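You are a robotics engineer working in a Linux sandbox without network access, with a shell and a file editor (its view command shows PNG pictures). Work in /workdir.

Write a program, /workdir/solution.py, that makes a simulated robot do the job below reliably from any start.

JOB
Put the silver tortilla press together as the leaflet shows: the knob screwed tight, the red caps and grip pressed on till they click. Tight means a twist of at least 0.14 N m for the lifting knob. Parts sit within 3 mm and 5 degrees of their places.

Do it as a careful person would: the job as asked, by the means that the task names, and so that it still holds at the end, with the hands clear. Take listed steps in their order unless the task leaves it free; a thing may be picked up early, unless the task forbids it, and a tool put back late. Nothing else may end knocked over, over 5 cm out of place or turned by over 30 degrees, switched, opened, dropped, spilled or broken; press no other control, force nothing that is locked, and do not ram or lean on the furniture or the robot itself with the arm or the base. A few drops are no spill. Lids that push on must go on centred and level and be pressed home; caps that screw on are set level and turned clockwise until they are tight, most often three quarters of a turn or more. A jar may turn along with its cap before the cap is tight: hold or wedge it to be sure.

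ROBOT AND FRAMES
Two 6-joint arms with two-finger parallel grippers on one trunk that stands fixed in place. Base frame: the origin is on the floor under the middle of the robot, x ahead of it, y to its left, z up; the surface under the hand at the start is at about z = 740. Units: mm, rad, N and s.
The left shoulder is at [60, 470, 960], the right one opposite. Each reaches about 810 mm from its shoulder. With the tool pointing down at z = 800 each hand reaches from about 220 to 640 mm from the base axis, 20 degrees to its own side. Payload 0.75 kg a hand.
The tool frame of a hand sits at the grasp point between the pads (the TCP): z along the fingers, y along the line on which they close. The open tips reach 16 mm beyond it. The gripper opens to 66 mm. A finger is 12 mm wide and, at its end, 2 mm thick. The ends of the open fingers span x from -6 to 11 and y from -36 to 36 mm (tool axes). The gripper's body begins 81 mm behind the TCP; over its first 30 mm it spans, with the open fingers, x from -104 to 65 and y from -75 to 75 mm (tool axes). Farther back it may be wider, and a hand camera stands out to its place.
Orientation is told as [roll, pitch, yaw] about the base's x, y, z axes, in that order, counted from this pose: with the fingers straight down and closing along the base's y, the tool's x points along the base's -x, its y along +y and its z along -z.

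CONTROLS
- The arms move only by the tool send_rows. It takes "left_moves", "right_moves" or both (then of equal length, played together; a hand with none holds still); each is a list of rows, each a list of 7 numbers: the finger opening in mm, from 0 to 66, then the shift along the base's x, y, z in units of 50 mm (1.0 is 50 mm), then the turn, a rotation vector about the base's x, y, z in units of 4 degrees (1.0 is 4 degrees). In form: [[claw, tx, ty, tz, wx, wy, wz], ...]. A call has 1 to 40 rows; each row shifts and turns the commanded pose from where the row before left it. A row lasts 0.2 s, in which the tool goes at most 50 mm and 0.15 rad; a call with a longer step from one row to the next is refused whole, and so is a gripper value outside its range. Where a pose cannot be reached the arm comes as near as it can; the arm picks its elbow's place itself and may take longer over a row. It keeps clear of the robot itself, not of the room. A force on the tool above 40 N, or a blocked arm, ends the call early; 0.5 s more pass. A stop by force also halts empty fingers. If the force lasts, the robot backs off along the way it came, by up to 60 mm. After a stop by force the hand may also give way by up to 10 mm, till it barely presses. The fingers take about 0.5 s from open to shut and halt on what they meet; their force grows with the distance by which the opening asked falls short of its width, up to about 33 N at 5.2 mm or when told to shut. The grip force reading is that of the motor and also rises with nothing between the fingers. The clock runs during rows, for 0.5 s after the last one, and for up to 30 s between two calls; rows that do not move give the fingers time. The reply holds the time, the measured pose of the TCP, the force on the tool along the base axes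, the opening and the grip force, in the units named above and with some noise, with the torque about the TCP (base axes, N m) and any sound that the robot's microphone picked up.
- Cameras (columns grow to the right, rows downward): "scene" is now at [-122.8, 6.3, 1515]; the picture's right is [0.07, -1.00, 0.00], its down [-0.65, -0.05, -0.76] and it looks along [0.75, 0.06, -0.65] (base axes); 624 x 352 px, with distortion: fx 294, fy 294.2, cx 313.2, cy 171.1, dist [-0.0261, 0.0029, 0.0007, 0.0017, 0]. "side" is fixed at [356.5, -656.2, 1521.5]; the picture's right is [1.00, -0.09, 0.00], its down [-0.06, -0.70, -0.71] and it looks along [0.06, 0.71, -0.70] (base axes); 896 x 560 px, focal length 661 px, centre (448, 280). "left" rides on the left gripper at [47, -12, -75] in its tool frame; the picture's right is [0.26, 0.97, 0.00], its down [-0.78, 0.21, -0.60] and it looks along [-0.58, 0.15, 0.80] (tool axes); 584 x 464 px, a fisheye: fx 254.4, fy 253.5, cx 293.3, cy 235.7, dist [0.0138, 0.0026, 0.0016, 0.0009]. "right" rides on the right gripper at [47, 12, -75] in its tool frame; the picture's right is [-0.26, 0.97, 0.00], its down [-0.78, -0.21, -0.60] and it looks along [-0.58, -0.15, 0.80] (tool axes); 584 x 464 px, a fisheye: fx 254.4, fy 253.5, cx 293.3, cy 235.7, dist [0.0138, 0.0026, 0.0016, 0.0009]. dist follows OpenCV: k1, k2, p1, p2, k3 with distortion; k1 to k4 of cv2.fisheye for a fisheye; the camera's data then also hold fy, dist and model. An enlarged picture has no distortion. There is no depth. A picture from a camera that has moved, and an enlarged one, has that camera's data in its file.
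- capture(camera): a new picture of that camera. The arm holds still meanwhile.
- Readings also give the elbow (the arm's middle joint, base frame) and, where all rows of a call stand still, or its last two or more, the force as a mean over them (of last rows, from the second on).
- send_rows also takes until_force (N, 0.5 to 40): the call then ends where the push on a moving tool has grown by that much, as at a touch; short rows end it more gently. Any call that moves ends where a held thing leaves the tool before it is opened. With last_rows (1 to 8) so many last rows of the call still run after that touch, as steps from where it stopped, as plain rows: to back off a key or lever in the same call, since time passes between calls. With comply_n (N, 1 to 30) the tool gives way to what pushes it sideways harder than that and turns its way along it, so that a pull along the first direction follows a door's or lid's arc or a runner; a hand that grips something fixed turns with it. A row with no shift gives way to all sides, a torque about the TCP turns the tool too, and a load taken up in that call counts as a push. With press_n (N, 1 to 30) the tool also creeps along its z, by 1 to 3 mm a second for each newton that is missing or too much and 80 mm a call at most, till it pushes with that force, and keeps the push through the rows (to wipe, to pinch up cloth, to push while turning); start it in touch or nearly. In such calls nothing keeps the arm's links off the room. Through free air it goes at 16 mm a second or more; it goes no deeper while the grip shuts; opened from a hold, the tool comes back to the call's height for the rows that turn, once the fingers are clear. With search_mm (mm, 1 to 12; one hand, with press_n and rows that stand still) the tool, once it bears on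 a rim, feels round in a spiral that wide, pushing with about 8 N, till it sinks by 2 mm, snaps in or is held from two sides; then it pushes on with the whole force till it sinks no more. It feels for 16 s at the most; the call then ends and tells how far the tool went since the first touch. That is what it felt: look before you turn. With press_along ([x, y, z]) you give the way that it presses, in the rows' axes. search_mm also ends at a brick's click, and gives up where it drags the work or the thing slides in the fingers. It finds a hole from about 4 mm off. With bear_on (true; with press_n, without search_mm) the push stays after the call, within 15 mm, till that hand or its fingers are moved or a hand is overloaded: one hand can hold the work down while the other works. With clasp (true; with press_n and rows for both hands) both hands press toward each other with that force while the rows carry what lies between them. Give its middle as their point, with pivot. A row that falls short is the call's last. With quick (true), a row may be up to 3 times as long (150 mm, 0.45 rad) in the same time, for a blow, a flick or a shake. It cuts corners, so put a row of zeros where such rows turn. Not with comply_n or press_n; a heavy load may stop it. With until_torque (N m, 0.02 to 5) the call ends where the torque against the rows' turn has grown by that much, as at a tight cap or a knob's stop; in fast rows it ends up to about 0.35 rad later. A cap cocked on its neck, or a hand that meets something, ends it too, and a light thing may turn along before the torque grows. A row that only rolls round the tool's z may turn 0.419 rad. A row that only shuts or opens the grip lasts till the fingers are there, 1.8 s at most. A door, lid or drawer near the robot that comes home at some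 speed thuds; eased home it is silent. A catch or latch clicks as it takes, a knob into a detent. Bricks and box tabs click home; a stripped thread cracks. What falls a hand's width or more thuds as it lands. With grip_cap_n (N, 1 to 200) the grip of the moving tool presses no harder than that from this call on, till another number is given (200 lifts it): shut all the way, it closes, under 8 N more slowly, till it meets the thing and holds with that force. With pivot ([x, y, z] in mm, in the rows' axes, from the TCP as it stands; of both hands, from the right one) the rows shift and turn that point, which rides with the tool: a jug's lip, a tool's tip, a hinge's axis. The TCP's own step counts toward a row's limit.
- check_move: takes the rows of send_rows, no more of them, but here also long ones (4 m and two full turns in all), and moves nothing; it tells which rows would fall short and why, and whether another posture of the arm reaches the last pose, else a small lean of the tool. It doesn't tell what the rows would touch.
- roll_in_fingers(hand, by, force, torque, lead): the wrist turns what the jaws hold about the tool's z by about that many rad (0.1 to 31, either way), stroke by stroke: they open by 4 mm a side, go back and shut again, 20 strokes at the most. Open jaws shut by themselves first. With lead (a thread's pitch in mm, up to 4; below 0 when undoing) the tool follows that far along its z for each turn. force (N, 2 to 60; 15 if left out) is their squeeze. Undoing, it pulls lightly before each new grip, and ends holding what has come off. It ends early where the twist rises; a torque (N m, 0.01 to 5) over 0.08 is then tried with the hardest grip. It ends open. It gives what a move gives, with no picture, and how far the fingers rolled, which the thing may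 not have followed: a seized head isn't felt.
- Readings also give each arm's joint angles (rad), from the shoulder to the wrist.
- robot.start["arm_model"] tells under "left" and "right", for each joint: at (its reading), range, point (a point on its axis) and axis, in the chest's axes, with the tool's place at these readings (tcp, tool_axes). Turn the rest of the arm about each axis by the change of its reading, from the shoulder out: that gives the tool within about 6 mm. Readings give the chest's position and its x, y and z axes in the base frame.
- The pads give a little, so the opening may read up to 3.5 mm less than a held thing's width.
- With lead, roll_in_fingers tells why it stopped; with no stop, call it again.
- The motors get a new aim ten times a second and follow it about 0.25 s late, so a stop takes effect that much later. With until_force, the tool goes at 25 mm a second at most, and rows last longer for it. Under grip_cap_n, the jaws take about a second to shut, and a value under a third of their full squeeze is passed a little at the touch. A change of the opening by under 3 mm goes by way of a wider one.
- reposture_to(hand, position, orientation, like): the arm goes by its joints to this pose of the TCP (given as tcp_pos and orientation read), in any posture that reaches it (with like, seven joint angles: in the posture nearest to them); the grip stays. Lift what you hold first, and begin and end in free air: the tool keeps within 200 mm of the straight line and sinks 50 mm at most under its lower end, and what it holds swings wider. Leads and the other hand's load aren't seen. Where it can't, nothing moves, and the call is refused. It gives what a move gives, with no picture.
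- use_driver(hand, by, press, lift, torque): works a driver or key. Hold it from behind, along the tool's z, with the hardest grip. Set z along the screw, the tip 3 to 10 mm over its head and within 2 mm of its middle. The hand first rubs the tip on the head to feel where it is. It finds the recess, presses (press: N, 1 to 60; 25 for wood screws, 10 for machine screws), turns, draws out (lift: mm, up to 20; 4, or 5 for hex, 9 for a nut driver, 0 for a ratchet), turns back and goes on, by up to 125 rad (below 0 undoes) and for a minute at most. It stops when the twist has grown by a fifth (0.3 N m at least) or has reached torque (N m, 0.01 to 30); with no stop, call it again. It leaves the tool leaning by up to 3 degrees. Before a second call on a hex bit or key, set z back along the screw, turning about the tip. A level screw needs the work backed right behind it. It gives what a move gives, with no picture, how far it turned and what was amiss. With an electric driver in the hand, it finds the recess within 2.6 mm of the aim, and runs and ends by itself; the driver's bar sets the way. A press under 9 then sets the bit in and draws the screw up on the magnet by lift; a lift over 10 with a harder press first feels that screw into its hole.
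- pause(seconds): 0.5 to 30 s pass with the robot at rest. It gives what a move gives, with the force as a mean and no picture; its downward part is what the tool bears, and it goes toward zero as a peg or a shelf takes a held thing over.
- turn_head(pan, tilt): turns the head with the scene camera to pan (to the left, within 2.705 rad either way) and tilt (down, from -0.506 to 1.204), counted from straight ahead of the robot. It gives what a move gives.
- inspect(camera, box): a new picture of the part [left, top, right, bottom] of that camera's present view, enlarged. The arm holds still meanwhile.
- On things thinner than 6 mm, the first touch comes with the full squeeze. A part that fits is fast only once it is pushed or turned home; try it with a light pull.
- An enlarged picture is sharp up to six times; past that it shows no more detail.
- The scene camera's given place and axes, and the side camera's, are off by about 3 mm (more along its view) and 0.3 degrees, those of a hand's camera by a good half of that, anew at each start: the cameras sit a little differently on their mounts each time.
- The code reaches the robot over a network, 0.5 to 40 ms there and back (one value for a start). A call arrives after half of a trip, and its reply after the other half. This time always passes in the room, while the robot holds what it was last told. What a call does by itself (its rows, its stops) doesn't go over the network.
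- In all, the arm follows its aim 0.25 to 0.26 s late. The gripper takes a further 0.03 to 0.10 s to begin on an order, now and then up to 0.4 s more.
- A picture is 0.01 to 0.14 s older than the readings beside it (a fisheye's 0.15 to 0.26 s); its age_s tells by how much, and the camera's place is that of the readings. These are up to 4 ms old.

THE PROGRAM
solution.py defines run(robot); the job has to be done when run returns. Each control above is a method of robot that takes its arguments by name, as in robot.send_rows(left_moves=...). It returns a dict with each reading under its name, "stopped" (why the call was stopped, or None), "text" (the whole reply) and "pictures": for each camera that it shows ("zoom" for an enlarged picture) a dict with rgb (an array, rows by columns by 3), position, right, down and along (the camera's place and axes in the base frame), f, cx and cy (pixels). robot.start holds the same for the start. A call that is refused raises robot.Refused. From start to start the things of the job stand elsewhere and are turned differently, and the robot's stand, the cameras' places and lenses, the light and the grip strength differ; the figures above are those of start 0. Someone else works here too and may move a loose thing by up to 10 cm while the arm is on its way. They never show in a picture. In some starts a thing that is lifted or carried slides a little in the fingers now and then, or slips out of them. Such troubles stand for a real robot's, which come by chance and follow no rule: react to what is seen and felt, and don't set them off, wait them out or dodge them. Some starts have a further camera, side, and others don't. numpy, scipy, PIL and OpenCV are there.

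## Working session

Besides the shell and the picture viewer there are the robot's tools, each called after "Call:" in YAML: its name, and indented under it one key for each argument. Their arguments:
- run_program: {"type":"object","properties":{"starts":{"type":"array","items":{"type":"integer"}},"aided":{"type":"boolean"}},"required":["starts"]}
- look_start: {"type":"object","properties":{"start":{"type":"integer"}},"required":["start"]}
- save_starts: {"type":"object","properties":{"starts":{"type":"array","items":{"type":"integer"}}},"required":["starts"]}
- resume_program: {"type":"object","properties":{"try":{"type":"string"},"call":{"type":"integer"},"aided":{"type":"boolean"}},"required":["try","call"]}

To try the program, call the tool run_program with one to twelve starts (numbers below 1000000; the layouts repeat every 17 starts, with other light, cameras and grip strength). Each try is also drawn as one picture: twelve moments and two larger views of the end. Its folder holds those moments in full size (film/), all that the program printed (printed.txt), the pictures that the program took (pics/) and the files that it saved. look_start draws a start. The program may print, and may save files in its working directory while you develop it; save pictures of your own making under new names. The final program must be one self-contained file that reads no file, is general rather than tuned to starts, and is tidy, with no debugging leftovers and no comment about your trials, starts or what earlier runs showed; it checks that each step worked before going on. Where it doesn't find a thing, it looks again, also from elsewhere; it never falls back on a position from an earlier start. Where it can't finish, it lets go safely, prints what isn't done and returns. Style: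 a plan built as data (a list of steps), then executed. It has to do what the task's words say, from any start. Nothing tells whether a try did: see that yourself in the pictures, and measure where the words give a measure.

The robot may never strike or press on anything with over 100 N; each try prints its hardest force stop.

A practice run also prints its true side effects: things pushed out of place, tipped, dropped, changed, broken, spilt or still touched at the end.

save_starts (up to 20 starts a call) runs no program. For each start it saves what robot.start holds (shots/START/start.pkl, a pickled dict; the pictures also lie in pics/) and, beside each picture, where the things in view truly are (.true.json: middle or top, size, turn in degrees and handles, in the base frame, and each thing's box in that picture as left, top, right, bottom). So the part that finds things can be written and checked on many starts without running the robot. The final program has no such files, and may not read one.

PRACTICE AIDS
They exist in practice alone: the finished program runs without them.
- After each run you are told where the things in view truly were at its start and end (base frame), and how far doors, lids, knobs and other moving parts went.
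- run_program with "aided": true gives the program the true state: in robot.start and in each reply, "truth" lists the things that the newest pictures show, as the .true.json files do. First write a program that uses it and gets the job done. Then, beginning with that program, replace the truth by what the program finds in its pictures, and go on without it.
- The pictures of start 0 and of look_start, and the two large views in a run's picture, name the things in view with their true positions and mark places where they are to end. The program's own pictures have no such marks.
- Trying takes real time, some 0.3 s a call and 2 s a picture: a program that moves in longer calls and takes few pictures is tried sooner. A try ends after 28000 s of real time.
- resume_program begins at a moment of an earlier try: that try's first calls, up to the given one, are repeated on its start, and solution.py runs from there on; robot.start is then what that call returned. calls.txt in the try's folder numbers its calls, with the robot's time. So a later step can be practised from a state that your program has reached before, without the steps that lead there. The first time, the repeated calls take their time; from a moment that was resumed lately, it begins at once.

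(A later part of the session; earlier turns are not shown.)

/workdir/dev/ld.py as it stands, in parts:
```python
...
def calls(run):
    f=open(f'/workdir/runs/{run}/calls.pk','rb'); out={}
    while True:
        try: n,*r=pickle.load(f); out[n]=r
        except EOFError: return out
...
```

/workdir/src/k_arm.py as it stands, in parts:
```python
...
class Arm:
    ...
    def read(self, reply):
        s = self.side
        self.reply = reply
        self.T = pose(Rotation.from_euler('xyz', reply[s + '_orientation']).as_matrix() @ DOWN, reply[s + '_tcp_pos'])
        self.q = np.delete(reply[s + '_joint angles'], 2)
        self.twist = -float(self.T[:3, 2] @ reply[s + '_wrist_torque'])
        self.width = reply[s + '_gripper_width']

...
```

```bash
cd /workdir; cat dev/hook.py dev/mk.sh; cat dev/fake.py
```

```text
import io, os, pickle, sys, time, traceback
np.set_printoptions(precision=1, suppress=True, linewidth=200)
DEV = dict(calls=0, clock=0.0, truth={}, shots=0, t0=time.time(), job=None)
os.makedirs('ov', exist_ok=True)
def log(*a):
    with open('log.txt', 'a') as f: print(f"[{DEV['calls']} {DEV['clock']:.0f}/{time.time() - DEV['t0']:.0f}]", *a, file=f)
def fm(v, n=1): return '(' + ' '.join(f'{x:.{n}f}' for x in np.ravel(v)) + ')'
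def six(T): return fm(np.r_[T[:3, 3], np.degrees(rotvec(T[:3, :3]))])
def where(T):
    tilt = np.degrees(np.arccos(np.clip(T[2, 2], -1, 1))); a = T[:3, 2] if 45 < tilt < 135 else T[:3, 0]
    return f'({T[0,3]:.0f},{T[1,3]:.0f},{T[2,3]:.0f} y{np.degrees(np.arctan2(a[1], a[0])):.0f} t{tilt:.0f})'
class Counted:
    def __init__(s, r): s.r, s.start, s.Refused = r, r.start, r.Refused
    def __getattr__(s, name):
        def call(**k):
            DEV['calls'] += 1
            if time.time() - DEV['t0'] > MOST_TIME: raise KeyboardInterrupt
            r = getattr(s.r, name)(**k)
            DEV['clock'] = r.get('clock', DEV['clock'])
            if r.get('truth'): DEV['truth'] = r['truth']
            if r.get('stopped') or r.get('heard') or 'out of reach' in r['text']:
                log('  !', name, 'stopped:', r.get('stopped'), 'heard:', r.get('heard'), 'OOR' * ('out of reach' in r['text']))
            with open('calls.pk', 'ab') as f:
                pickle.dump((DEV['calls'], name, k, {a: b for a, b in r.items() if a not in ('pictures', 'arm_model')}), f)
            return r
        return call
def shared():
    d = {}
    for n, v in list(globals().items()):
        if isinstance(v, (type, Kind, Seat, Solid)) and not n.startswith('_'): d[n] = v
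        if isinstance(v, Kind):
            d[n + '.solid'] = v.solid
            d.update({f'{n}.g{i}': g for i, g in enumerate(list(v.grasps) + list(v.hauls))})
    return {n: v for n, v in d.items() if not isinstance(v, type) or v.__module__ == Job.__module__}
def dumps(job):
    ids = {id(v): n for n, v in shared().items()}; ids[id(DEV['job'].robot)] = 'robot'
    class P(pickle.Pickler):
        def persistent_id(s, o): return 'none' if isinstance(o, View) else ids.get(id(o))
        def reducer_override(s, o):
            if type(o).__module__ == Job.__module__ and not isinstance(o, type): return object.__new__, (type(o),), o.__dict__
            return NotImplemented
    for h in DEV['job'].hands: h.reply = {k: v for k, v in h.reply.items() if k not in ('pictures', 'arm_model')}
    b = io.BytesIO(); P(b).dump(job)
    return b.getvalue()
def save_state(job, i):
    pickle.dump((i, dumps(job)), open(f"st_{DEV['calls']}.pkl", 'wb'))
def load_state(robot, blob):
    d = dict(shared(), robot=robot, none=None)
    class U(pickle.Unpickler):
        def persistent_load(s, n): return d[n]
    job = U(io.BytesIO(blob)).load()
    j = job if isinstance(job, Job) else job[0]
    j.head.tiles = []
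    for t in j.room.fixed + [s for h in j.hands for s in h.shapes()]: t.solid.cones = [c if len(c) == 5 else (*c, 50.0) for c in t.solid.cones]
    return job
def overlay(shots, bodies, blockers):
    ims = []
    for view, camera in shots:
        im = cv2.resize(view.rgb[..., ::-1], None, fx=2, fy=2, interpolation=cv2.INTER_CUBIC)
        for b in bodies:
            q = visible_edges(view, camera, b, list(bodies) + blockers)[0]
            for u, v in view.pixels(q) * 2 + 0.5: cv2.circle(im, (int(u * 4), int(v * 4)), 4, (0, 255, 0) if b.parent is None or isinstance(b.parent, Part) else (0, 255, 255), -1, 8, 2)
        ims.append(im)
    DEV['shots'] += 1
    cv2.imwrite(f"ov/{DEV['calls']:04d}.jpg", np.hstack(ims), [cv2.IMWRITE_JPEG_QUALITY, 80])
_align = align
def align(shots, hands, parts, span, floor):
    room = hands[0].room
    bodies = [p for p in room.parts if any(p.root is q.root for q in parts)]
    rel = [[inv(h.now) @ p.world for p in parts] for h in hands]
    blob = dumps((DEV['job'], [({k: x for k, x in v.__dict__.items() if k != 'levels'}, c) for v, c in shots], hands, parts, span))
    quality = _align(shots, hands, parts, span, floor); ok = quality >= floor
    if not ok or len(hands) > 1 and span > NEAR or any(p.kind is LEVER for p in parts) or min(p.score / p.kind.score for p in parts) < 0.8:
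        open(f"lk_{DEV['calls']}_{span:.0f}.pk", 'wb').write(blob)
    moved = ' '.join(fm(apply(inv(hands[0].now) @ p.world, p.solid.centre) - apply(r, p.solid.centre)) for p, r in zip(parts, rel[0]))
    log('   look', ''.join(h.side[0] for h in hands), f'{span:.0f}', 'ok' if ok else 'FAIL', ' '.join(f'{p.name[:5]}:{p.score:.2f}/{p.count:.0f}' for p in bodies), moved,
        'tool', ' '.join(six(h.tool.T) for h in hands), *(['held', six(h.held.T @ h.grasp.T)] for h in hands[:1] if h.held is not None and False),
        ''.join(' slip' + six(h.held.T @ h.grasp.T) for h in hands if h.held is not None))
    overlay(shots, bodies, hands[0].shapes() + hands[0].other.shapes())
    return quality
def traced(owner, name, before=None, after=None):
    old = owner[name] if isinstance(owner, dict) else getattr(owner, name)
    def new(*a, **k):
        if before: log(before(*a, **k))
        r = old(*a, **k)
        if after: log(after(*a, **k))
        return r
    owner.__setitem__(name, new) if isinstance(owner, dict) else setattr(owner, name, new)
G = globals()
traced(G, 'take', lambda h, p, hold: f' take {h.side} {p.name} {where(p.world)} s{hold.grasp.slant} c{hold.cost:.1f}',
       lambda h, p, hold: f'  pinched w{h.width:.1f} off {six(inv(p.world @ hold.T) @ h.now)}')
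traced(G, 'put', lambda h, T: f' put {where(T)}')
traced(G, 'draw', lambda h, poses, f: f' draw to {where(poses[-1])}', lambda h, poses, f: f'  drawn {where(h.held.world)}')
traced(G, 'haul_base', lambda j, h, d: f' haul e{h.end} raised {h.raised} w{np.abs(h.wring).max():.0f} to {where(h.poses[-1])}', lambda j, h, d: f'  hauled {where(j.base.T)}')
traced(Job, 'survey', None, lambda j: ' survey ' + ' '.join(f'{p.name[:5]}{where(p.world)}' for p in [j.base] + j.loose()) + f' drift {fm(j.room.drift)}')
traced(Fitting, 'steer', None, lambda s, p, *a, **k: f'  steer {fm(p)} -> {fm(s.error())}')
traced(Fitting, 'push', None, lambda s, p, *a, **k: f'  push {fm(p)} -> {fm(s.error())}')
traced(Fitting, 'look', None, lambda s, *a: f'    error {fm(s.error())} mid {fm(s.error(s.part.solid.centre))} base {where(s.job.base.T)}')
traced(Fitting, 'squeeze', None, lambda s, f, **k: f'  squeeze {f} -> {fm(s.error())} {s.job.room.latched}')
traced(Fitting, 'leave', None, lambda s: '  left; misfits ' + ' '.join(f'{p.name[:5]}{fm(misfit(p))}' for p in s.job.room.parts if p.seat not in (None, BASE_SEAT) and isinstance(p.parent, Part)))
traced(G, 'straighten', lambda h, p, hold: f' straighten {h.side} {p.name} s{hold.grasp.slant} c{hold.cost:.1f}')
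traced(G, 'rummage', None, lambda s, l, b: f'    lever y {l.parent.T[1, 3] + FORK:.1f} yaw {np.degrees(rotvec(l.parent.T[:3, :3])[2]):.1f}')
traced(Job, 'look_over', None, lambda j, *a: '  over; misfits ' + ' '.join(f'{p.name[:5]}{fm(misfit(p))}' for p in j.room.parts if p.seat not in (None, BASE_SEAT)))
traced(Hand, 'roll', None, lambda h, a, *b, **k: f'  roll {a:.2f} -> {h.q[5] * h.chain.sign:.2f} twist {h.twist:.2f} w{h.width:.1f}')
_recover = Job.recover
def recover(job):
    e = sys.exc_info()
    if e[1]:
        log('TROUBLE', e[1], '@', ' '.join(f.name for f in traceback.extract_tb(e[2])[1:] if f.name != 'new'))
        open(f"tr_{DEV['calls']}.pk", 'wb').write(dumps(job))
        print(f"[{DEV['calls']}]", str(e[1])[:80]); DEV['troubles'] = DEV.get('troubles', 0) + 1
        if DEV['troubles'] > MOST_TROUBLES: raise KeyboardInterrupt
    _recover(job)
Job.recover = recover
MOST_TROUBLES, LAST_STEP, MOST_TIME = 4, 99, 4200
def run(robot):
    robot = Counted(robot)
    first, job = (STATE[0], load_state(robot, STATE[1])) if 'STATE' in G else (0, Job(robot))
    DEV['job'] = job
    try:
        for i, (name, step, seat) in list(enumerate(PLAN))[first:LAST_STEP + 1]:
            log('STEP', i, name); save_state(job, i)
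            reason = carry_through(job, step, seat, fresh=i == 0)
            if reason is not None:
                return print('FAILED', name, reason)
        save_state(job, i + 1)
        job.recover()
        print('DONE', f"real {time.time() - DEV['t0']:.0f}")
    except KeyboardInterrupt: print('gave up at', name)
    except Exception: log(traceback.format_exc()); print('CRASH', traceback.format_exc()[-120:])
#!/bin/bash
# mk.sh [dev files...]: builds solution.py from src (+ dev hooks if any file is given)
cd /workdir && python3 - "$@" <<'P'
import sys,os
mods='geom cam solid fit kin arm parts kinds room hand find look plan haul job steps'.split()
t='\n\n'.join(open(f'src/k_{m}.py').read() for m in mods if os.path.exists(f'src/k_{m}.py'))
for f in sys.argv[1:]:
    if f.endswith('.pkl'):
        import base64; t+='\nimport base64\nSTATE=pickle.loads(base64.b64decode(%r))\n'%base64.b64encode(open(f,'rb').read())
    else: t+='\n\n'+open(f).read()
open('solution.py','w').write(t)
P
python3 -m py_compile solution.py
"""Kinematic dry run: python3 dev/fake.py N..."""
import sys,pickle,time,os,traceback
os.environ['OMP_NUM_THREADS']='1'
for m in 'geom cam solid fit kin arm parts kinds room hand find look plan haul job steps'.split():
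    exec(compile(open(f'/workdir/src/k_{m}.py').read(),f'/workdir/src/k_{m}.py','exec'))
np.set_printoptions(precision=0,suppress=True,linewidth=200)
def where(T):
    tilt=np.degrees(np.arccos(np.clip(T[2,2],-1,1))); a=T[:3,2] if 45<tilt<135 else T[:3,0]
    return f'({T[0,3]:.0f},{T[1,3]:.0f},{np.degrees(np.arctan2(a[1],a[0])):.0f}'+(f' t{tilt:.0f})' if tilt>15 else ')')
class Robot:
    class Refused(Exception): pass
    def __init__(s,n):
        s.n=n; s.lay=pickle.load(open(f'/workdir/dev/lay/{n}.pkl','rb')); st=pickle.load(open(f'/workdir/shots/{n}/start.pkl','rb'))
        s.q={k:np.delete(st[k+'_joint angles'],2) for k in('left','right')}; s.ch={k:Chain(k) for k in s.q}; s.w={k:66. for k in s.q}
        s.T={k:s.ch[k].forward(s.q[k]) for k in s.q}; s.clock=0; s.turned=0; s.looks=0
        s.start=dict(s.reply(),pictures=st['pictures'])
    def reply(s,stopped=None,heard=None,tw=0):
        r=dict(stopped=stopped,text='',heard=heard)
        for k in s.q:
            T=s.T[k]; r.update({k+'_tcp_pos':T[:3,3].copy(),k+'_orientation':Rotation.from_matrix(T[:3,:3]@DOWN).as_euler('xyz'),k+'_joint angles':np.insert(s.q[k],2,0),k+'_wrist_torque':-tw*T[:3,2],k+'_gripper_width':s.w[k]})
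        return r
    def reposture_to(s,**k): return s.reply()
    def capture(s,camera): return dict(s.reply(),pictures=s.start['pictures'])
    def pause(s,seconds): s.clock+=seconds; return s.reply()
    def send_rows(s,left_moves=None,right_moves=None,until_torque=None,**o):
        heard=None
        for k,rows,h in zip(('left','right'),(left_moves,right_moves),JOB.hands):
            if rows is None: continue
            assert len(rows)<=40
            s.clock+=.2*len(rows)+.5
            s.q[k]=h.aim.copy(); s.T[k]=s.ch[k].forward(s.q[k]); s.w[k]=rows[-1][0] or h.grasp.width
            if norm(h.exert)>8 and left_moves and right_moves: heard='snap'
        if until_torque: s.turned+=1
        return s.reply('torque' if until_torque and s.turned>7 else None,heard,0.3*(s.turned>7))
BAND*=0
def look(hands,parts,span=NEAR): hands[0].robot.looks+=len(hands); hands[0].robot.clock+=.5; return [None]
def check_stance(*a): pass
def survey(job):
    job.go_home()
    if not job.base.found:
        job.room.lay_out(job.robot.lay[0])
        for p,(n,T) in zip(job.room.parts,job.robot.lay[1]): p.T,p.found=T,True
Job.survey=survey
_init=Job.__init__
def init(s,r):
    global JOB; JOB=s; _init(s,r)
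Job.__init__=init
OUT=[]
def say(t): OUT.append(t)
_pick,_put,_own,_leave,_ct,_rec,_draw,_rel=pick,put,own,Fitting.leave,carry_through,Job.recover,draw,release
def own(h,p,hold): say(f'\n   {h.side[0].upper()} {p.name[:5]}{where(p.world)} s{hold.grasp.slant} c{hold.cost:.1f}'); _own(h,p,hold)
def draw(h,poses,f): _draw(h,poses,f); say(f' drag{where(h.held.world)}'+'^'*bool(h.exert[2]>5))
def put(h,T): say(f' ->{where(T)}'); _put(h,T)
def leave(s): say(f' =>c{s.hold.cost:.1f}'+(f' rho{s.hand.chain.leverage(s.hand.now):.0f}' if s.part.kind is UPPER else '')+' w'*(len(s.eyes)>1)); _leave(s)
Fitting.leave=leave
_push=Fitting.push
Fitting.push=lambda s,p,roll=0.: _push(s,(p[0],p[1],max(p[2],0)),roll)
Arm.band=lambda s,q: np.zeros(6)
_ins=Fitting.insert
Fitting.insert=lambda s,d: (_ins(s,d),s.push((0,0,0)))
def rec(s):
    if sys.exc_info()[1]:
        say('\n !!! '+str(sys.exc_info()[1])+' @ '+' '.join(f'{f.name}:{f.lineno}' for f in traceback.extract_tb(sys.exc_info()[2])[1:]))
        pickle.dump([(p.world,p.seat and SEATS.index(p.seat)) for p in s.room.parts]+[(h.q,h.width,h.claw) for h in s.hands],open(f'/tmp/fail{s.robot.n}.pkl','wb'))
        raise SystemExit
    _rec(s)
Job.recover=rec
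def failed(n):
    job=Job(Robot(n)); job.survey(); st=pickle.load(open(f'/tmp/fail{n}.pkl','rb'))
    for p,(T,i) in zip(job.room.parts,st): p.T,p.seat=T,None if i is None else SEATS[i]
    for p in job.room.parts:
        if p.seat not in (None,BASE_SEAT): p.attach(job.seated(p.seat.on))
    for h,(q,w,c) in zip(job.hands,st[-2:]): job.robot.q[h.side]=q; job.robot.T[h.side]=h.chain.forward(q); job.robot.w[h.side]=w; h.claw=c
    for h in job.hands: h.read(job.robot.reply()); h.rest()
    return job
if __name__=='__main__':
  for n in map(int,sys.argv[1:]):
    r=Robot(n); t0=time.time(); del OUT[:]
    try: run(r)
    except SystemExit: pass
    except Exception: say(traceback.format_exc())
    print(f'== {n}: cpu {time.time()-t0:.0f} sim {r.clock:.0f} looks {r.looks}',''.join(OUT).replace('\n   ',' | '),flush=True)
```

```bash
cd /workdir; ls runs | tail -15; cat dev/s.sh dev/l.sh; dev/l.sh 043_start3 370 386 200; echo; dev/l.sh 043_start8 45 60 200; echo; dev/l.sh 043_start6 725 740 200; cat dev/ld.py
```

```text
042_start3
042_start5
042_start7
043_start0
043_start10
043_start11
043_start12
043_start13
043_start2
043_start3
043_start4
043_start5
043_start6
043_start8
043_start9
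#!/bin/bash
# s.sh RUN_startS a b : very compact log on one line
dev/l.sh $1 $2 $3 ${4:-130} | grep -v -E 'look [lr]+ 3 ok' | cut -d' ' -f1,3- | sed 's/ base ([^)]*)//; s/:\([0-9.]*\)\/[0-9]*/\1/g; s/\[//; s/ -> />/' | tr '\n' ';'; echo
#!/bin/bash
# l.sh RUN_START from to [width]: log lines between two call numbers, compact
awk -v a=$2 -v b=$3 '{n=substr($1,2)+0} n>=a && n<=b' /workdir/runs/$1/log.txt | sed 's/ tool ([^)]*)\( ([^)]*)\)\?//; s/  */ /g; s/-0\.0/0/g; s/\.0\b//g' | cut -c1-${4:-170}
[373 540/1429] look l 32 ok cap:0.76/62 (0.4 -4.6 14.1) 
[377 544/1435] look l 3 ok cap:0.70/62 (-3.5 0.3 -2.6) 
[383 549/1441] ! send_rows stopped: stopped in row 1 (left hand): the force on the tool passed its limit at 40 N (the readings are from after the stop); the commanded pose is now the measured one hear
[383 549/1441] TROUBLE the left fingers shut to 35 mm, not 22 @ press_on bring fetch pick take pinch

[48 122/574] look l 32 ok grip:0.89/95 (-5.6 16.5 10.4) 
[51 124/579] look l 3 ok grip:0.82/95 (0.4 -0.8 -1) 
[57 130/587] ! send_rows stopped: stopped in row 1 (left hand): the force on the tool passed its limit at 40 N (the readings are from after the stop); the commanded pose is now the measured one heard:
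[57 130/587] TROUBLE the left fingers shut to 35 mm, not 24 @ bring_near park hop pick take pinch

[728 1044/2230] survey base(425,-55,747 y90 t7) lever(500,-359,751 y92 t1) pin(500,-296,752 y-22 t1) grip(305,280,740 y-30 t1) cap(543,-374,740 y25 t0) drift (-9.2 -7 0)
[728 1044/2230] take right lever (500,-359,751 y92 t1) s-15 c2.7
[731 1053/2237] look r 32 ok lever:0.53/135 (-12.8 0 2.1) 
[735 1056/2241] look r 3 ok lever:0.40/133 (-2.7 0.2 1.3) 
[737 1059/2244] ! send_rows stopped: stopped in row 2 (right hand): the force on the tool passed its limit at 41 N (the readings are from after the stop); the commanded pose is now the measured one he
[739 1061/2245] ! send_rows stopped: stopped in row 2 (right hand): the force on the tool passed its limit at 42 N (the readings are from after the stop); the commanded pose is now the measured one he
"""helpers: load(run, call) -> job from a saved state"""
import sys,os
_argv=sys.argv; sys.argv=sys.argv[:1]
os.environ['OMP_NUM_THREADS']='1'
for m in 'geom cam solid fit kin arm parts kinds room hand find look plan haul job steps'.split():
    exec(compile(open(f'/workdir/src/k_{m}.py').read(),f'/workdir/src/k_{m}.py','exec'))
os.makedirs('/tmp/w',exist_ok=True); os.chdir('/tmp/w'); exec(open('/workdir/dev/hook.py').read()); sys.argv=_argv
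def calls(run):
    f=open(f'/workdir/runs/{run}/calls.pk','rb'); out={}
    while True:
        try: n,*r=pickle.load(f); out[n]=r
        except EOFError: return out
def load(run,call): return load_state(None,pickle.load(open(f'/workdir/runs/{run}/st_{call}.pkl','rb'))[1])
import json
def picture(run,name):
    d=json.load(open(f'/workdir/runs/{run}/pics/{name}.json')); d['rgb']=cv2.imread(f'/workdir/runs/{run}/pics/{name}.png')[...,::-1].copy(); return d
def draw_on(view,bodies,blockers=(),camera=None,k=1.0):
    im=cv2.resize(view.rgb[...,::-1],None,fx=k,fy=k)
    for b in bodies:
        for u,v in view.pixels(visible_edges(view,camera or Frame(view.T),b,list(blockers))[0])*k+(k-1)/2: cv2.circle(im,(int(u*4),int(v*4)),4,(0,255,0),-1,8,2)
    return im
def look_state(run,name):
    job,shots,hands,parts,span=load_state(None,open(f'/workdir/runs/{run}/{name}.pk','rb').read()); DEV['job']=job; out=[]
    for d,c in shots:
        v=object.__new__(View); v.__dict__.update(d); v.levels={}; out.append((v,c))
    return job,out,hands,parts,span
def crop_on(view,camera,bodies,blockers,point,half=60,k=5):
    im=draw_on(view,bodies,blockers,camera,k); u,v=(view.pixels(apply(inv(camera.world),point))*k).astype(int); h=half*k
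    return cv2.copyMakeBorder(im,h,h,h,h,0)[v:v+2*h,u:u+2*h]
```

```bash
cd /workdir; cat > /tmp/a.py <<'E'
exec(open('/workdir/dev/ld.py').read())
np.set_printoptions(precision=1,suppress=True,linewidth=200)
for run,a,b,s in (('043_start3',374,385,'left'),('043_start8',49,59,'left'),('043_start6',733,742,'right')):
    c=calls(run); print(run)
    for n in range(a,b):
        name,k,r=c[n]
        if s+'_tcp_pos' in r:
            rows=np.array(k.get(s+'_moves',[[0]*7]))
            print(n,name[:5],len(rows),rows[-1,0],(rows[:,1:4].sum(0)*50).round(1),'pos',np.array(r[s+'_tcp_pos']),'F',np.array(r[s+'_contact_force']),'w',r[s+'_gripper_width'],np.array(r[s+'_orientation'])*57.3)
E
python3 /tmp/a.py; cat src/k_parts.py src/k_room.py
```

```text
043_start3
374 send_ 6 43.8 [-19.2 -27.8 -60.5] pos [305.9 161.8 763.8] F [-3.   1.4  3.6] w 44.2 [   0.7  -48.7 -117.6]
375 send_ 2 43.8 [-0.4 -1.1  1.1] pos [308.  160.  764.1] F [-3.5  0.4  2.2] w 44.2 [   1.   -48.5 -118.2]
376 pause 1 0 [0 0 0] pos [308.1 159.8 764.2] F [-2.5  2.3  2. ] w 44.2 [   1.   -48.5 -118.2]
378 send_ 4 43.8 [ -8.  -15.3 -10.7] pos [300.2 145.2 755.1] F [-0.5  5.2  5.2] w 44.4 [   0.6  -49.4 -117.4]
379 send_ 2 43.8 [-4.8  2.9 -3. ] pos [300.2 145.2 754.9] F [3.5 2.6 8.9] w 44.0 [   0.1  -49.3 -116.8]
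380 send_ 2 43.8 [-1.2  0.5 -1.4] pos [300.2 145.1 754.9] F [ 3.3  3.7 13.1] w 44.0 [   0.1  -49.2 -116.8]
381 send_ 2 43.8 [-1.   0.4 -1. ] pos [300.2 145.1 754.9] F [ 2.8  4.2 12.6] w 44.2 [   0.1  -49.1 -116.8]
382 send_ 2 43.8 [-1.1  0.3 -1.1] pos [300.3 144.9 755. ] F [ 4.2  3.8 16.5] w 44.2 [   0.4  -48.9 -117.2]
383 send_ 1 0.0 [0. 0. 0.] pos [295.8 146.3 755.1] F [-2.1 -1.1  0.8] w 34.8 [  -0.6  -48.9 -117.2]
384 send_ 2 0.0 [-0.5 -1.4  1.3] pos [295.9 146.2 755.1] F [-0.1  1.8  5.5] w 19.8 [   1.1  -48.8 -119.4]
043_start8
49 send_ 5 46.0 [ 27.4  15.8 -42.9] pos [350.1 125.6 775.4] F [-2.2  3.7  1.3] w 46.1 [  1.4 -28.3   3.3]
50 pause 1 0 [0 0 0] pos [350.2 125.3 775.3] F [-1.6  3.1  2.4] w 46.1 [  1.3 -28.3   3.3]
52 send_ 3 46.0 [  9.5  -1.  -18.1] pos [357.7 123.9 758.2] F [-4.4  6.7  6.2] w 46.4 [  1.5 -28.2   3.2]
53 send_ 2 46.0 [-0.5  3.8 -2.8] pos [359.1 122.5 758.3] F [-3.7  0.9  6.1] w 46.4 [  1.2 -28.6   2.9]
54 send_ 2 46.0 [ 0.5  1.  -0.3] pos [359.1 122.5 758.2] F [-5.6  0.  12.3] w 46.4 [  1.2 -28.6   2.8]
55 send_ 2 46.0 [ 0.5  1.  -0.2] pos [359.1 122.4 758.1] F [-5.6  0.5 16.3] w 46.4 [  1.3 -28.5   2.6]
56 send_ 2 46.0 [0.5 2.  0. ] pos [359.2 122.7 758.2] F [-4.6  0.8 10.9] w 45.8 [  1.2 -28.5   2.9]
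57 send_ 1 0.0 [0. 0. 0.] pos [359.6 125.9 758. ] F [-0.2  2.4  1. ] w 34.8 [  1.8 -28.5   3. ]
58 send_ 2 0.0 [ 6.6 -1.7  7.4] pos [359.3 125.2 758.1] F [-3.4 -0.5 -0.1] w 23.2 [  1.3 -28.4   3.7]
043_start6
733 send_ 2 35.8 [ 1.2 -1.3  1.5] pos [ 444.5 -361.4  772.1] F [-4.7 -1.   2.3] w 36.2 [  -0.3   13.7 -179.4]
734 pause 1 0 [0 0 0] pos [ 444.5 -361.6  772.2] F [-4.3 -0.4  1.3] w 36.2 [  -0.2   13.6 -179.4]
736 send_ 4 35.8 [  4.4  -0.5 -23.6] pos [ 446.8 -361.6  754.3] F [-21.2  -5.4  24.3] w 36.7 [ -0.5  12.8 179.7]
737 send_ 2 35.8 [ 1.4 -0.7 -4.2] pos [ 446.6 -361.8  754.5] F [-4.8 -1.8  6.7] w 36.2 [ -0.8  12.6 179.3]
738 repos 1 0 [0 0 0] pos [ 446.6 -362.   754.7] F [-1.3 -0.5  8.3] w 36.2 [ -0.7  12.6 179.3]
739 send_ 2 35.8 [ 8.7  0.5 -7.5] pos [ 446.7 -361.8  754.4] F [-5.3 -0.4  7.8] w 36.2 [ -0.7  12.6 179.4]
740 repos 1 0 [0 0 0] pos [ 446.6 -362.   754.6] F [-2.3  0.2 10.1] w 36.2 [ -0.6  12.6 179.3]
741 send_ 2 35.8 [ 8.7  0.5 -7.4] pos [ 446.7 -361.8  754.4] F [-5.4 -0.8  7.6] w 36.2 [ -0.6  12.6 179.5]
TABLE, BOARD_TOP = 740.0, 752.0
FORK, HINGE_Z, PIVOT_Z, DISC_Z = 110.0, 44.0, 80.0, 26.0
STUD = vec(-47.1, -35.1, 11.2)


def turn(degrees):
    return pose(rot(Z * np.radians(degrees)))


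def base_solid():
    """Origin under the middle of the disc; the low fork lies along +y, the tall one along -y."""
    s = Solid(3.0).rod((0, 0, 0), Z, (16.5, DISC_Z), 86, 0.3)
    for end, height, gap in ((1, HINGE_Z, 16.3), (-1, PIVOT_Z, 8.3)):
        ear = (end * (FORK - 13), end * (FORK + 13))
        s.box((-24.2, 24.2), (end * 70, end * (FORK - 11)), (12, 24), 1.1, 0.3)
        s.box((-24.2, 24.2), ear, (12, height - 11), 1.1, 0.5)
        for k in (-1, 1):
            s.box((k * gap, k * 24.2), ear, (height - 14, height), 1.1, 0.5)
            s.rod((0, end * FORK, height), X, sorted((k * gap, k * 24.2)), 13, 1.1, 0.6)
            s.ring(vec(k * 24.2, end * FORK, height), k * X, 5.8).ring(vec(k * gap, end * FORK, height), -k * X, 5.8)
            lug = [(80.6, 25), (80.6, 27.7), (83.6, 30.7), (85.6, 30.7), (85.6, 25)]
            s.prism((-12, 12), lug, 0.3, 0.4, turn(90 - 90 * end + 50 * k))
            s.turned((k * 56, end * 56, 0), Z, [(0, 9, 0.3, 1), (3, 9, 0, 1), (16.5, 8, 0, 0)])
    return s.done()


def lower_solid():
    """Origin under the middle of the disc; the tabs stand on the x axis."""
    s = Solid(3.0).rod((0, 0, 0), Z, (0, 5), 80, 0.4, 0.6)
    for k in (-1, 1):
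        s.box((k * 70, k * 103.1), (-14, 14), (0, 5), 0.5, 0.4)
        s.box((k * 91, k * 103.1), (-14, 14), (4, 27.7), 2.4, 0.4)
    return s.done()


def upper_solid():
    """Origin under the middle of the disc; the rib runs along y to the knuckle."""
    s = Solid(3.0).turned((0, 0, 0), Z, [(0, 80, 0.8, 0.5), (6.6, 80, 2.3, 0.4)])
    s.prism((-5.8, 5.8), [(-74.1, 5.6), (-74.1, 30), (-65.5, 40), (35, 40), (71.7, 14), (71.7, 5.6)], 1, 0.6)
    s.box((-16.1, 16.1), (71, 105.4), (4.7, 15.2), 1.2, 0.5).rod((0, 110.4, 11.7), X, (-16, 16), 10.9, 0.5, 0.7)
    for k in (-1, 1):
        s.ring(vec(k * 16, 110.4, 11.7), k * X, 5.8)
    s.rod(STUD * (1, 1, 0), Z, (5.6, STUD[2]), 11, 0.2, 1)
    return s.turned(STUD, Z, [(-1, 3, 0, 0), (10.9, 3, 0, 0.5), (11.9, 2, 0, 0.5)]).done()


def lever_solid():
    """Origin in the eye, whose hole runs along x; the bar runs along y to the tang."""
    s = Solid(6.0).box((-6.9, 6.9), (7, 164.5), (-6.9, 6.9), 1.0, 0.5)
    s.step = 3.0
    s.turned((0, 0, 0), Y, [(163.5, 5.5, 0, 0), (198.5, 5.5, 0, 0.5), (200, 4, 0, 0.5)])
    s.step = 1.2
    for k in (-1, 1):
        s.ring(vec(k * 8, 0, 0), k * X, 5.8).crease(vec(-5.5, 8.5, k * 6.9), vec(5.5, 8.5, k * 6.9), unit((0, 0.4, k)))
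    return s.rod((0, 0, 0), X, (-8, 8), 10.9, 0.5, 0.7).done()


def pin_solid():
    """This and the other round parts have their origin at the end that goes on first, and z towards the other end."""
    s = Solid(1.6).turned((0, 0, 0), Z, [(0, 2.8, 0, 0.3), (1.5, 4, 0, 0.3), (61, 4, 0, 0)])
    return s.rod((0, 0, 0), Z, (60, 80), 10.9, 0.6, 0.2).done()


def cap_solid():
    return Solid(1.6, 'red').turned((0, 0, 0), Z, [(0, 10.9, 0.8, 0), (18, 10.9, 1.75, 0)]).done()


def grip_solid():
    return Solid(2.0, 'red').turned((0, 0, 0), Z, [(0, 11.75, 0.8, 0), (78, 12.25, 6, 0)]).done()


def knob_solid():
    s = Solid(1.6, 'dark').rod((0, 0, 0), Z, (0, 16), 9, 0.5, 0)
    return s.turned((0, 0, 0), Z, [(15, 14.8, 1, 0), (27, 14.8, 2.7, 0)]).done()


def finger_solid(k):
    """The space that one finger of the shut hand hides, in the tool's frame."""
    corners = ((-6.5, 19, 4), (8, 19, 4), (-31, -50, 21), (27, -45, 21))
    s = Solid(20.0).hull([(x, k * ((17 - z) * 0.085 + y), z) for x, z, thick in corners for y in (-1.2, thick)])
    return s.box((-36, 30), (k * 4, k * 32), (-75, -48)).done()


def palm_solid():
    s = Solid(50.0).box((-26, 34), (-77, 77), (-104, -79)).box((-112, -20), (-25, 25), (-148, -97))
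    return s.rod((0, 0, 0), Z, (-235, -100), 38).done()


def block(xs, ys, zs):
    return Solid(300.0).box(xs, ys, zs).done()
def balls(xs, ys, zs, r):
    """Spheres (x, y, z, r) that fill a box."""
    def spread(a, b):
        return np.linspace(a + r, b - r, int(np.ceil((b - a - 2 * r) / (1.4 * r) + 0.9))) if b - a > 2 * r else [(a + b) / 2]
    return [(x, y, z, r) for x in spread(*xs) for y in spread(*ys) for z in spread(*zs)]


def as_spheres(points, r):
    return np.c_[points, np.full(len(points), r)]


def finger_balls():
    found = []
    for z, r in ((15.5, 1.5), (11, 2), (5, 2.7), (-2, 3.6), (-11, 4.8), (-22, 6.2), (-35, 7.8), (-50, 10), (-66, 12)):
        s = min((17 - z) / 67, 1)
        found += balls((-4.5 - 24.5 * s, 6 + 22 * s), (r + 5.7 * s,) * 2, (z, z), r)
    return np.array(found)


FINGER = finger_balls()
PALM = np.array(balls((-24, 34), (-77, 77), (-102, -76), 13) + balls((-112, -63), (-24, 24), (-142, -93), 12)
                + [(0, 0, z, 34) for z in (-130, -165, -200)] + [(-48, 0, -122, 18)]) + (0, 0, 0, 6)


class Thing(Frame):
    """A part of the job or a piece of the room, at its pose in the room, in a hand or on another part."""

    def __init__(self, name, solid, T=np.eye(4), parent=None):
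        super().__init__(T, parent=parent, solid=solid)
        self.name = name

    def attach(self, parent, T=None):
        if T is None:
            T = self.world if parent is None else inv(parent.world) @ self.world
        self.T, self.parent = pose(rot(rotvec(T[:3, :3])), T[:3, 3]), parent

    def rides_on(self, frame):
        return self.parent is frame or (isinstance(self.parent, Thing) and self.parent.rides_on(frame))


def gap_to(spheres, obstacles, enough=60.0):
    """The least distance between the spheres and the (inverse pose, solid) obstacles."""
    gap = enough
    for back, solid in obstacles:
        p = apply(back, spheres[:, :3])
        near = np.maximum(solid.low - p, p - solid.high).max(1) < gap + spheres[:, 3]
        if near.any():
            gap = min(gap, (-solid.depth(p[near]) - spheres[near, 3]).min())
    return gap


def gap_between(a, b):
    return (cdist(a[:, :3], b[:, :3]) - a[:, 3:] - b[:, 3]).min()


class Part(Thing):
    def __init__(self, kind):
        super().__init__(kind.name, kind.solid)
        self.kind, self.seat = kind, None
        self.found = self.seen_close = self.fast = False

    @property
    def root(self):
        return self.parent.root if isinstance(self.parent, Part) else self

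    @property
    def middle(self):
        return apply(self.world, self.solid.centre)

    def points(self, T=None):
        return apply(self.world if T is None else T, self.kind.points)


def shadow(*points):
    """The convex patch of the floor under the points."""
    return cv2.convexHull(np.vstack(points)[:, :2].astype(np.float32))


def apart(zone, points):
    """The least distance of the points from a list of patches; negative within one."""
    return min([-cv2.pointPolygonTest(patch, (float(x), float(y)), True) for patch in zone for x, y, _ in points] + [1e3])


class Room:
    """Everything that the hands must keep clear of."""

    def __init__(self):
        self.table = Thing('table', block((0, 1200), (-1500, 1500), (600, TABLE)))
        self.fixed = [self.table, Thing('platform', block((-400, 186), (-900, 900), (600, 840)))]
        self.board = Thing('board', BOARD)
        self.sockets = Thing('sockets', Solid(300.0), parent=self.board)
        for x in (-125, -65):
            self.sockets.solid.rod((x, -350, 0), Z, (BOARD_TOP, 796), 10.5)
        self.sockets.solid.rod((-124, 160, 0), Z, (BOARD_TOP, 772), 6).done()
        self.parts, self.drift, self.doubt, self.latched = [], np.zeros(3), 9.0, False

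    def hear(self, sounds):
        """A part snaps as it goes home, and pops as it comes out again."""
        home, out = max(sounds.rfind('snap'), sounds.rfind('click')), sounds.rfind('pop')
        self.latched = self.latched if home == out else home > out

    def lay_out(self, T):
        """T: the middle of the board at floor level, y along its length. The rest of the bench is laid out by it."""
        self.board.T = T
        leaflet = Solid(300.0).prism((-205, 205), [(-180, TABLE), (-375, TABLE), (-375, 1040), (-345, 1040)], T=turn(90))
        self.fixed[2:] = [self.board, self.sockets] + [Thing(name, solid, np.eye(4), self.board) for name, solid in (
            ('rests', block((-90, -60), (205, 320), (TABLE, 762))), ('leaflet', leaflet.done()),
            ('wall', block((-800, 600), (585, 900), (0, 2000))), ('back wall', block((380, 900), (-2000, 900), (0, 2000))),
            ('jars', block((-165, -55), (-625, -456), (TABLE, 825))), ('boxes', block((-400, 200), (-1200, -615), (TABLE, 900))))]

    def shift(self, d):
        """Moves the board and all that stands loose to where the hands see them."""
        self.drift, self.doubt = self.drift + d, max(0.7 * self.doubt, 2.5)
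        for thing in [self.board] + [p for p in self.parts if p.parent is None]:
            thing.T = shifted(thing.T, d)

    def obstacles(self, *without):
        """All but the given things and what rides on them."""
        return [(inv(t.world), t.solid) for t in self.fixed + [p for p in self.parts if p.found]
                if not any(t is w or t.rides_on(w) for w in without)]

    def riders(self, part):
        """(pose on the part, solid) of what rides on it."""
        return [(inv(part.world) @ p.world, p.solid) for p in self.parts if p.rides_on(part)]

    def holders(self, kind):
        """The poses in which the board's sockets and rests hold a part of this kind."""
        poses = {PIN: [pose(None, (x, -350, BOARD_TOP)) for x in (-125, -65)],
                 LEVER: [pose(rot(Z * a), (-75, 266 - 94.5 * np.cos(a), 770)) for a in (np.pi, 0)]}
        return [self.board.T @ T for T in poses.get(kind, [])]

    def in_holder(self, kind, T):
        return any(norm(H[:3, 3] - T[:3, 3]) < 14 for H in self.holders(kind))

    def inward(self, p):
        """How far points lie within the board's edge."""
        return (vec(165, 390) - np.abs(apply(inv(self.board.T), p)[..., :2])).min(-1)

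    def on_floor(self, p, radius=0.0):
        """The points of the board or the table under the given ones."""
        return p * (1, 1, 0) + np.where(self.inward(p) > -radius, BOARD_TOP, TABLE)[..., None] * Z

    def places(self, step):
        """A grid over the part of the bench where things of the job may lie."""
        p = apply(self.board.T, grid(X, Y, 570, step))
        x, y, _ = apply(inv(self.board.T), p).T
        return self.on_floor(p[(p[:, 0] > 190) & (x < 215) & (y < 540)])

    def standing(self, T):
        """The base's pose with its feet down, as seen from above the same."""
        flat = pose(rot(Z * np.arctan2(T[1, 0], T[0, 0])), T[:3, 3] * (1, 1, 0))
        z = self.on_floor(apply(flat, FEET), 7.0)[:, 2]
        slope = z @ FEET / (4 * 56 ** 2)
        return shifted(flat @ pose(rot(np.cross(slope, Z))), z.mean() * Z)
```

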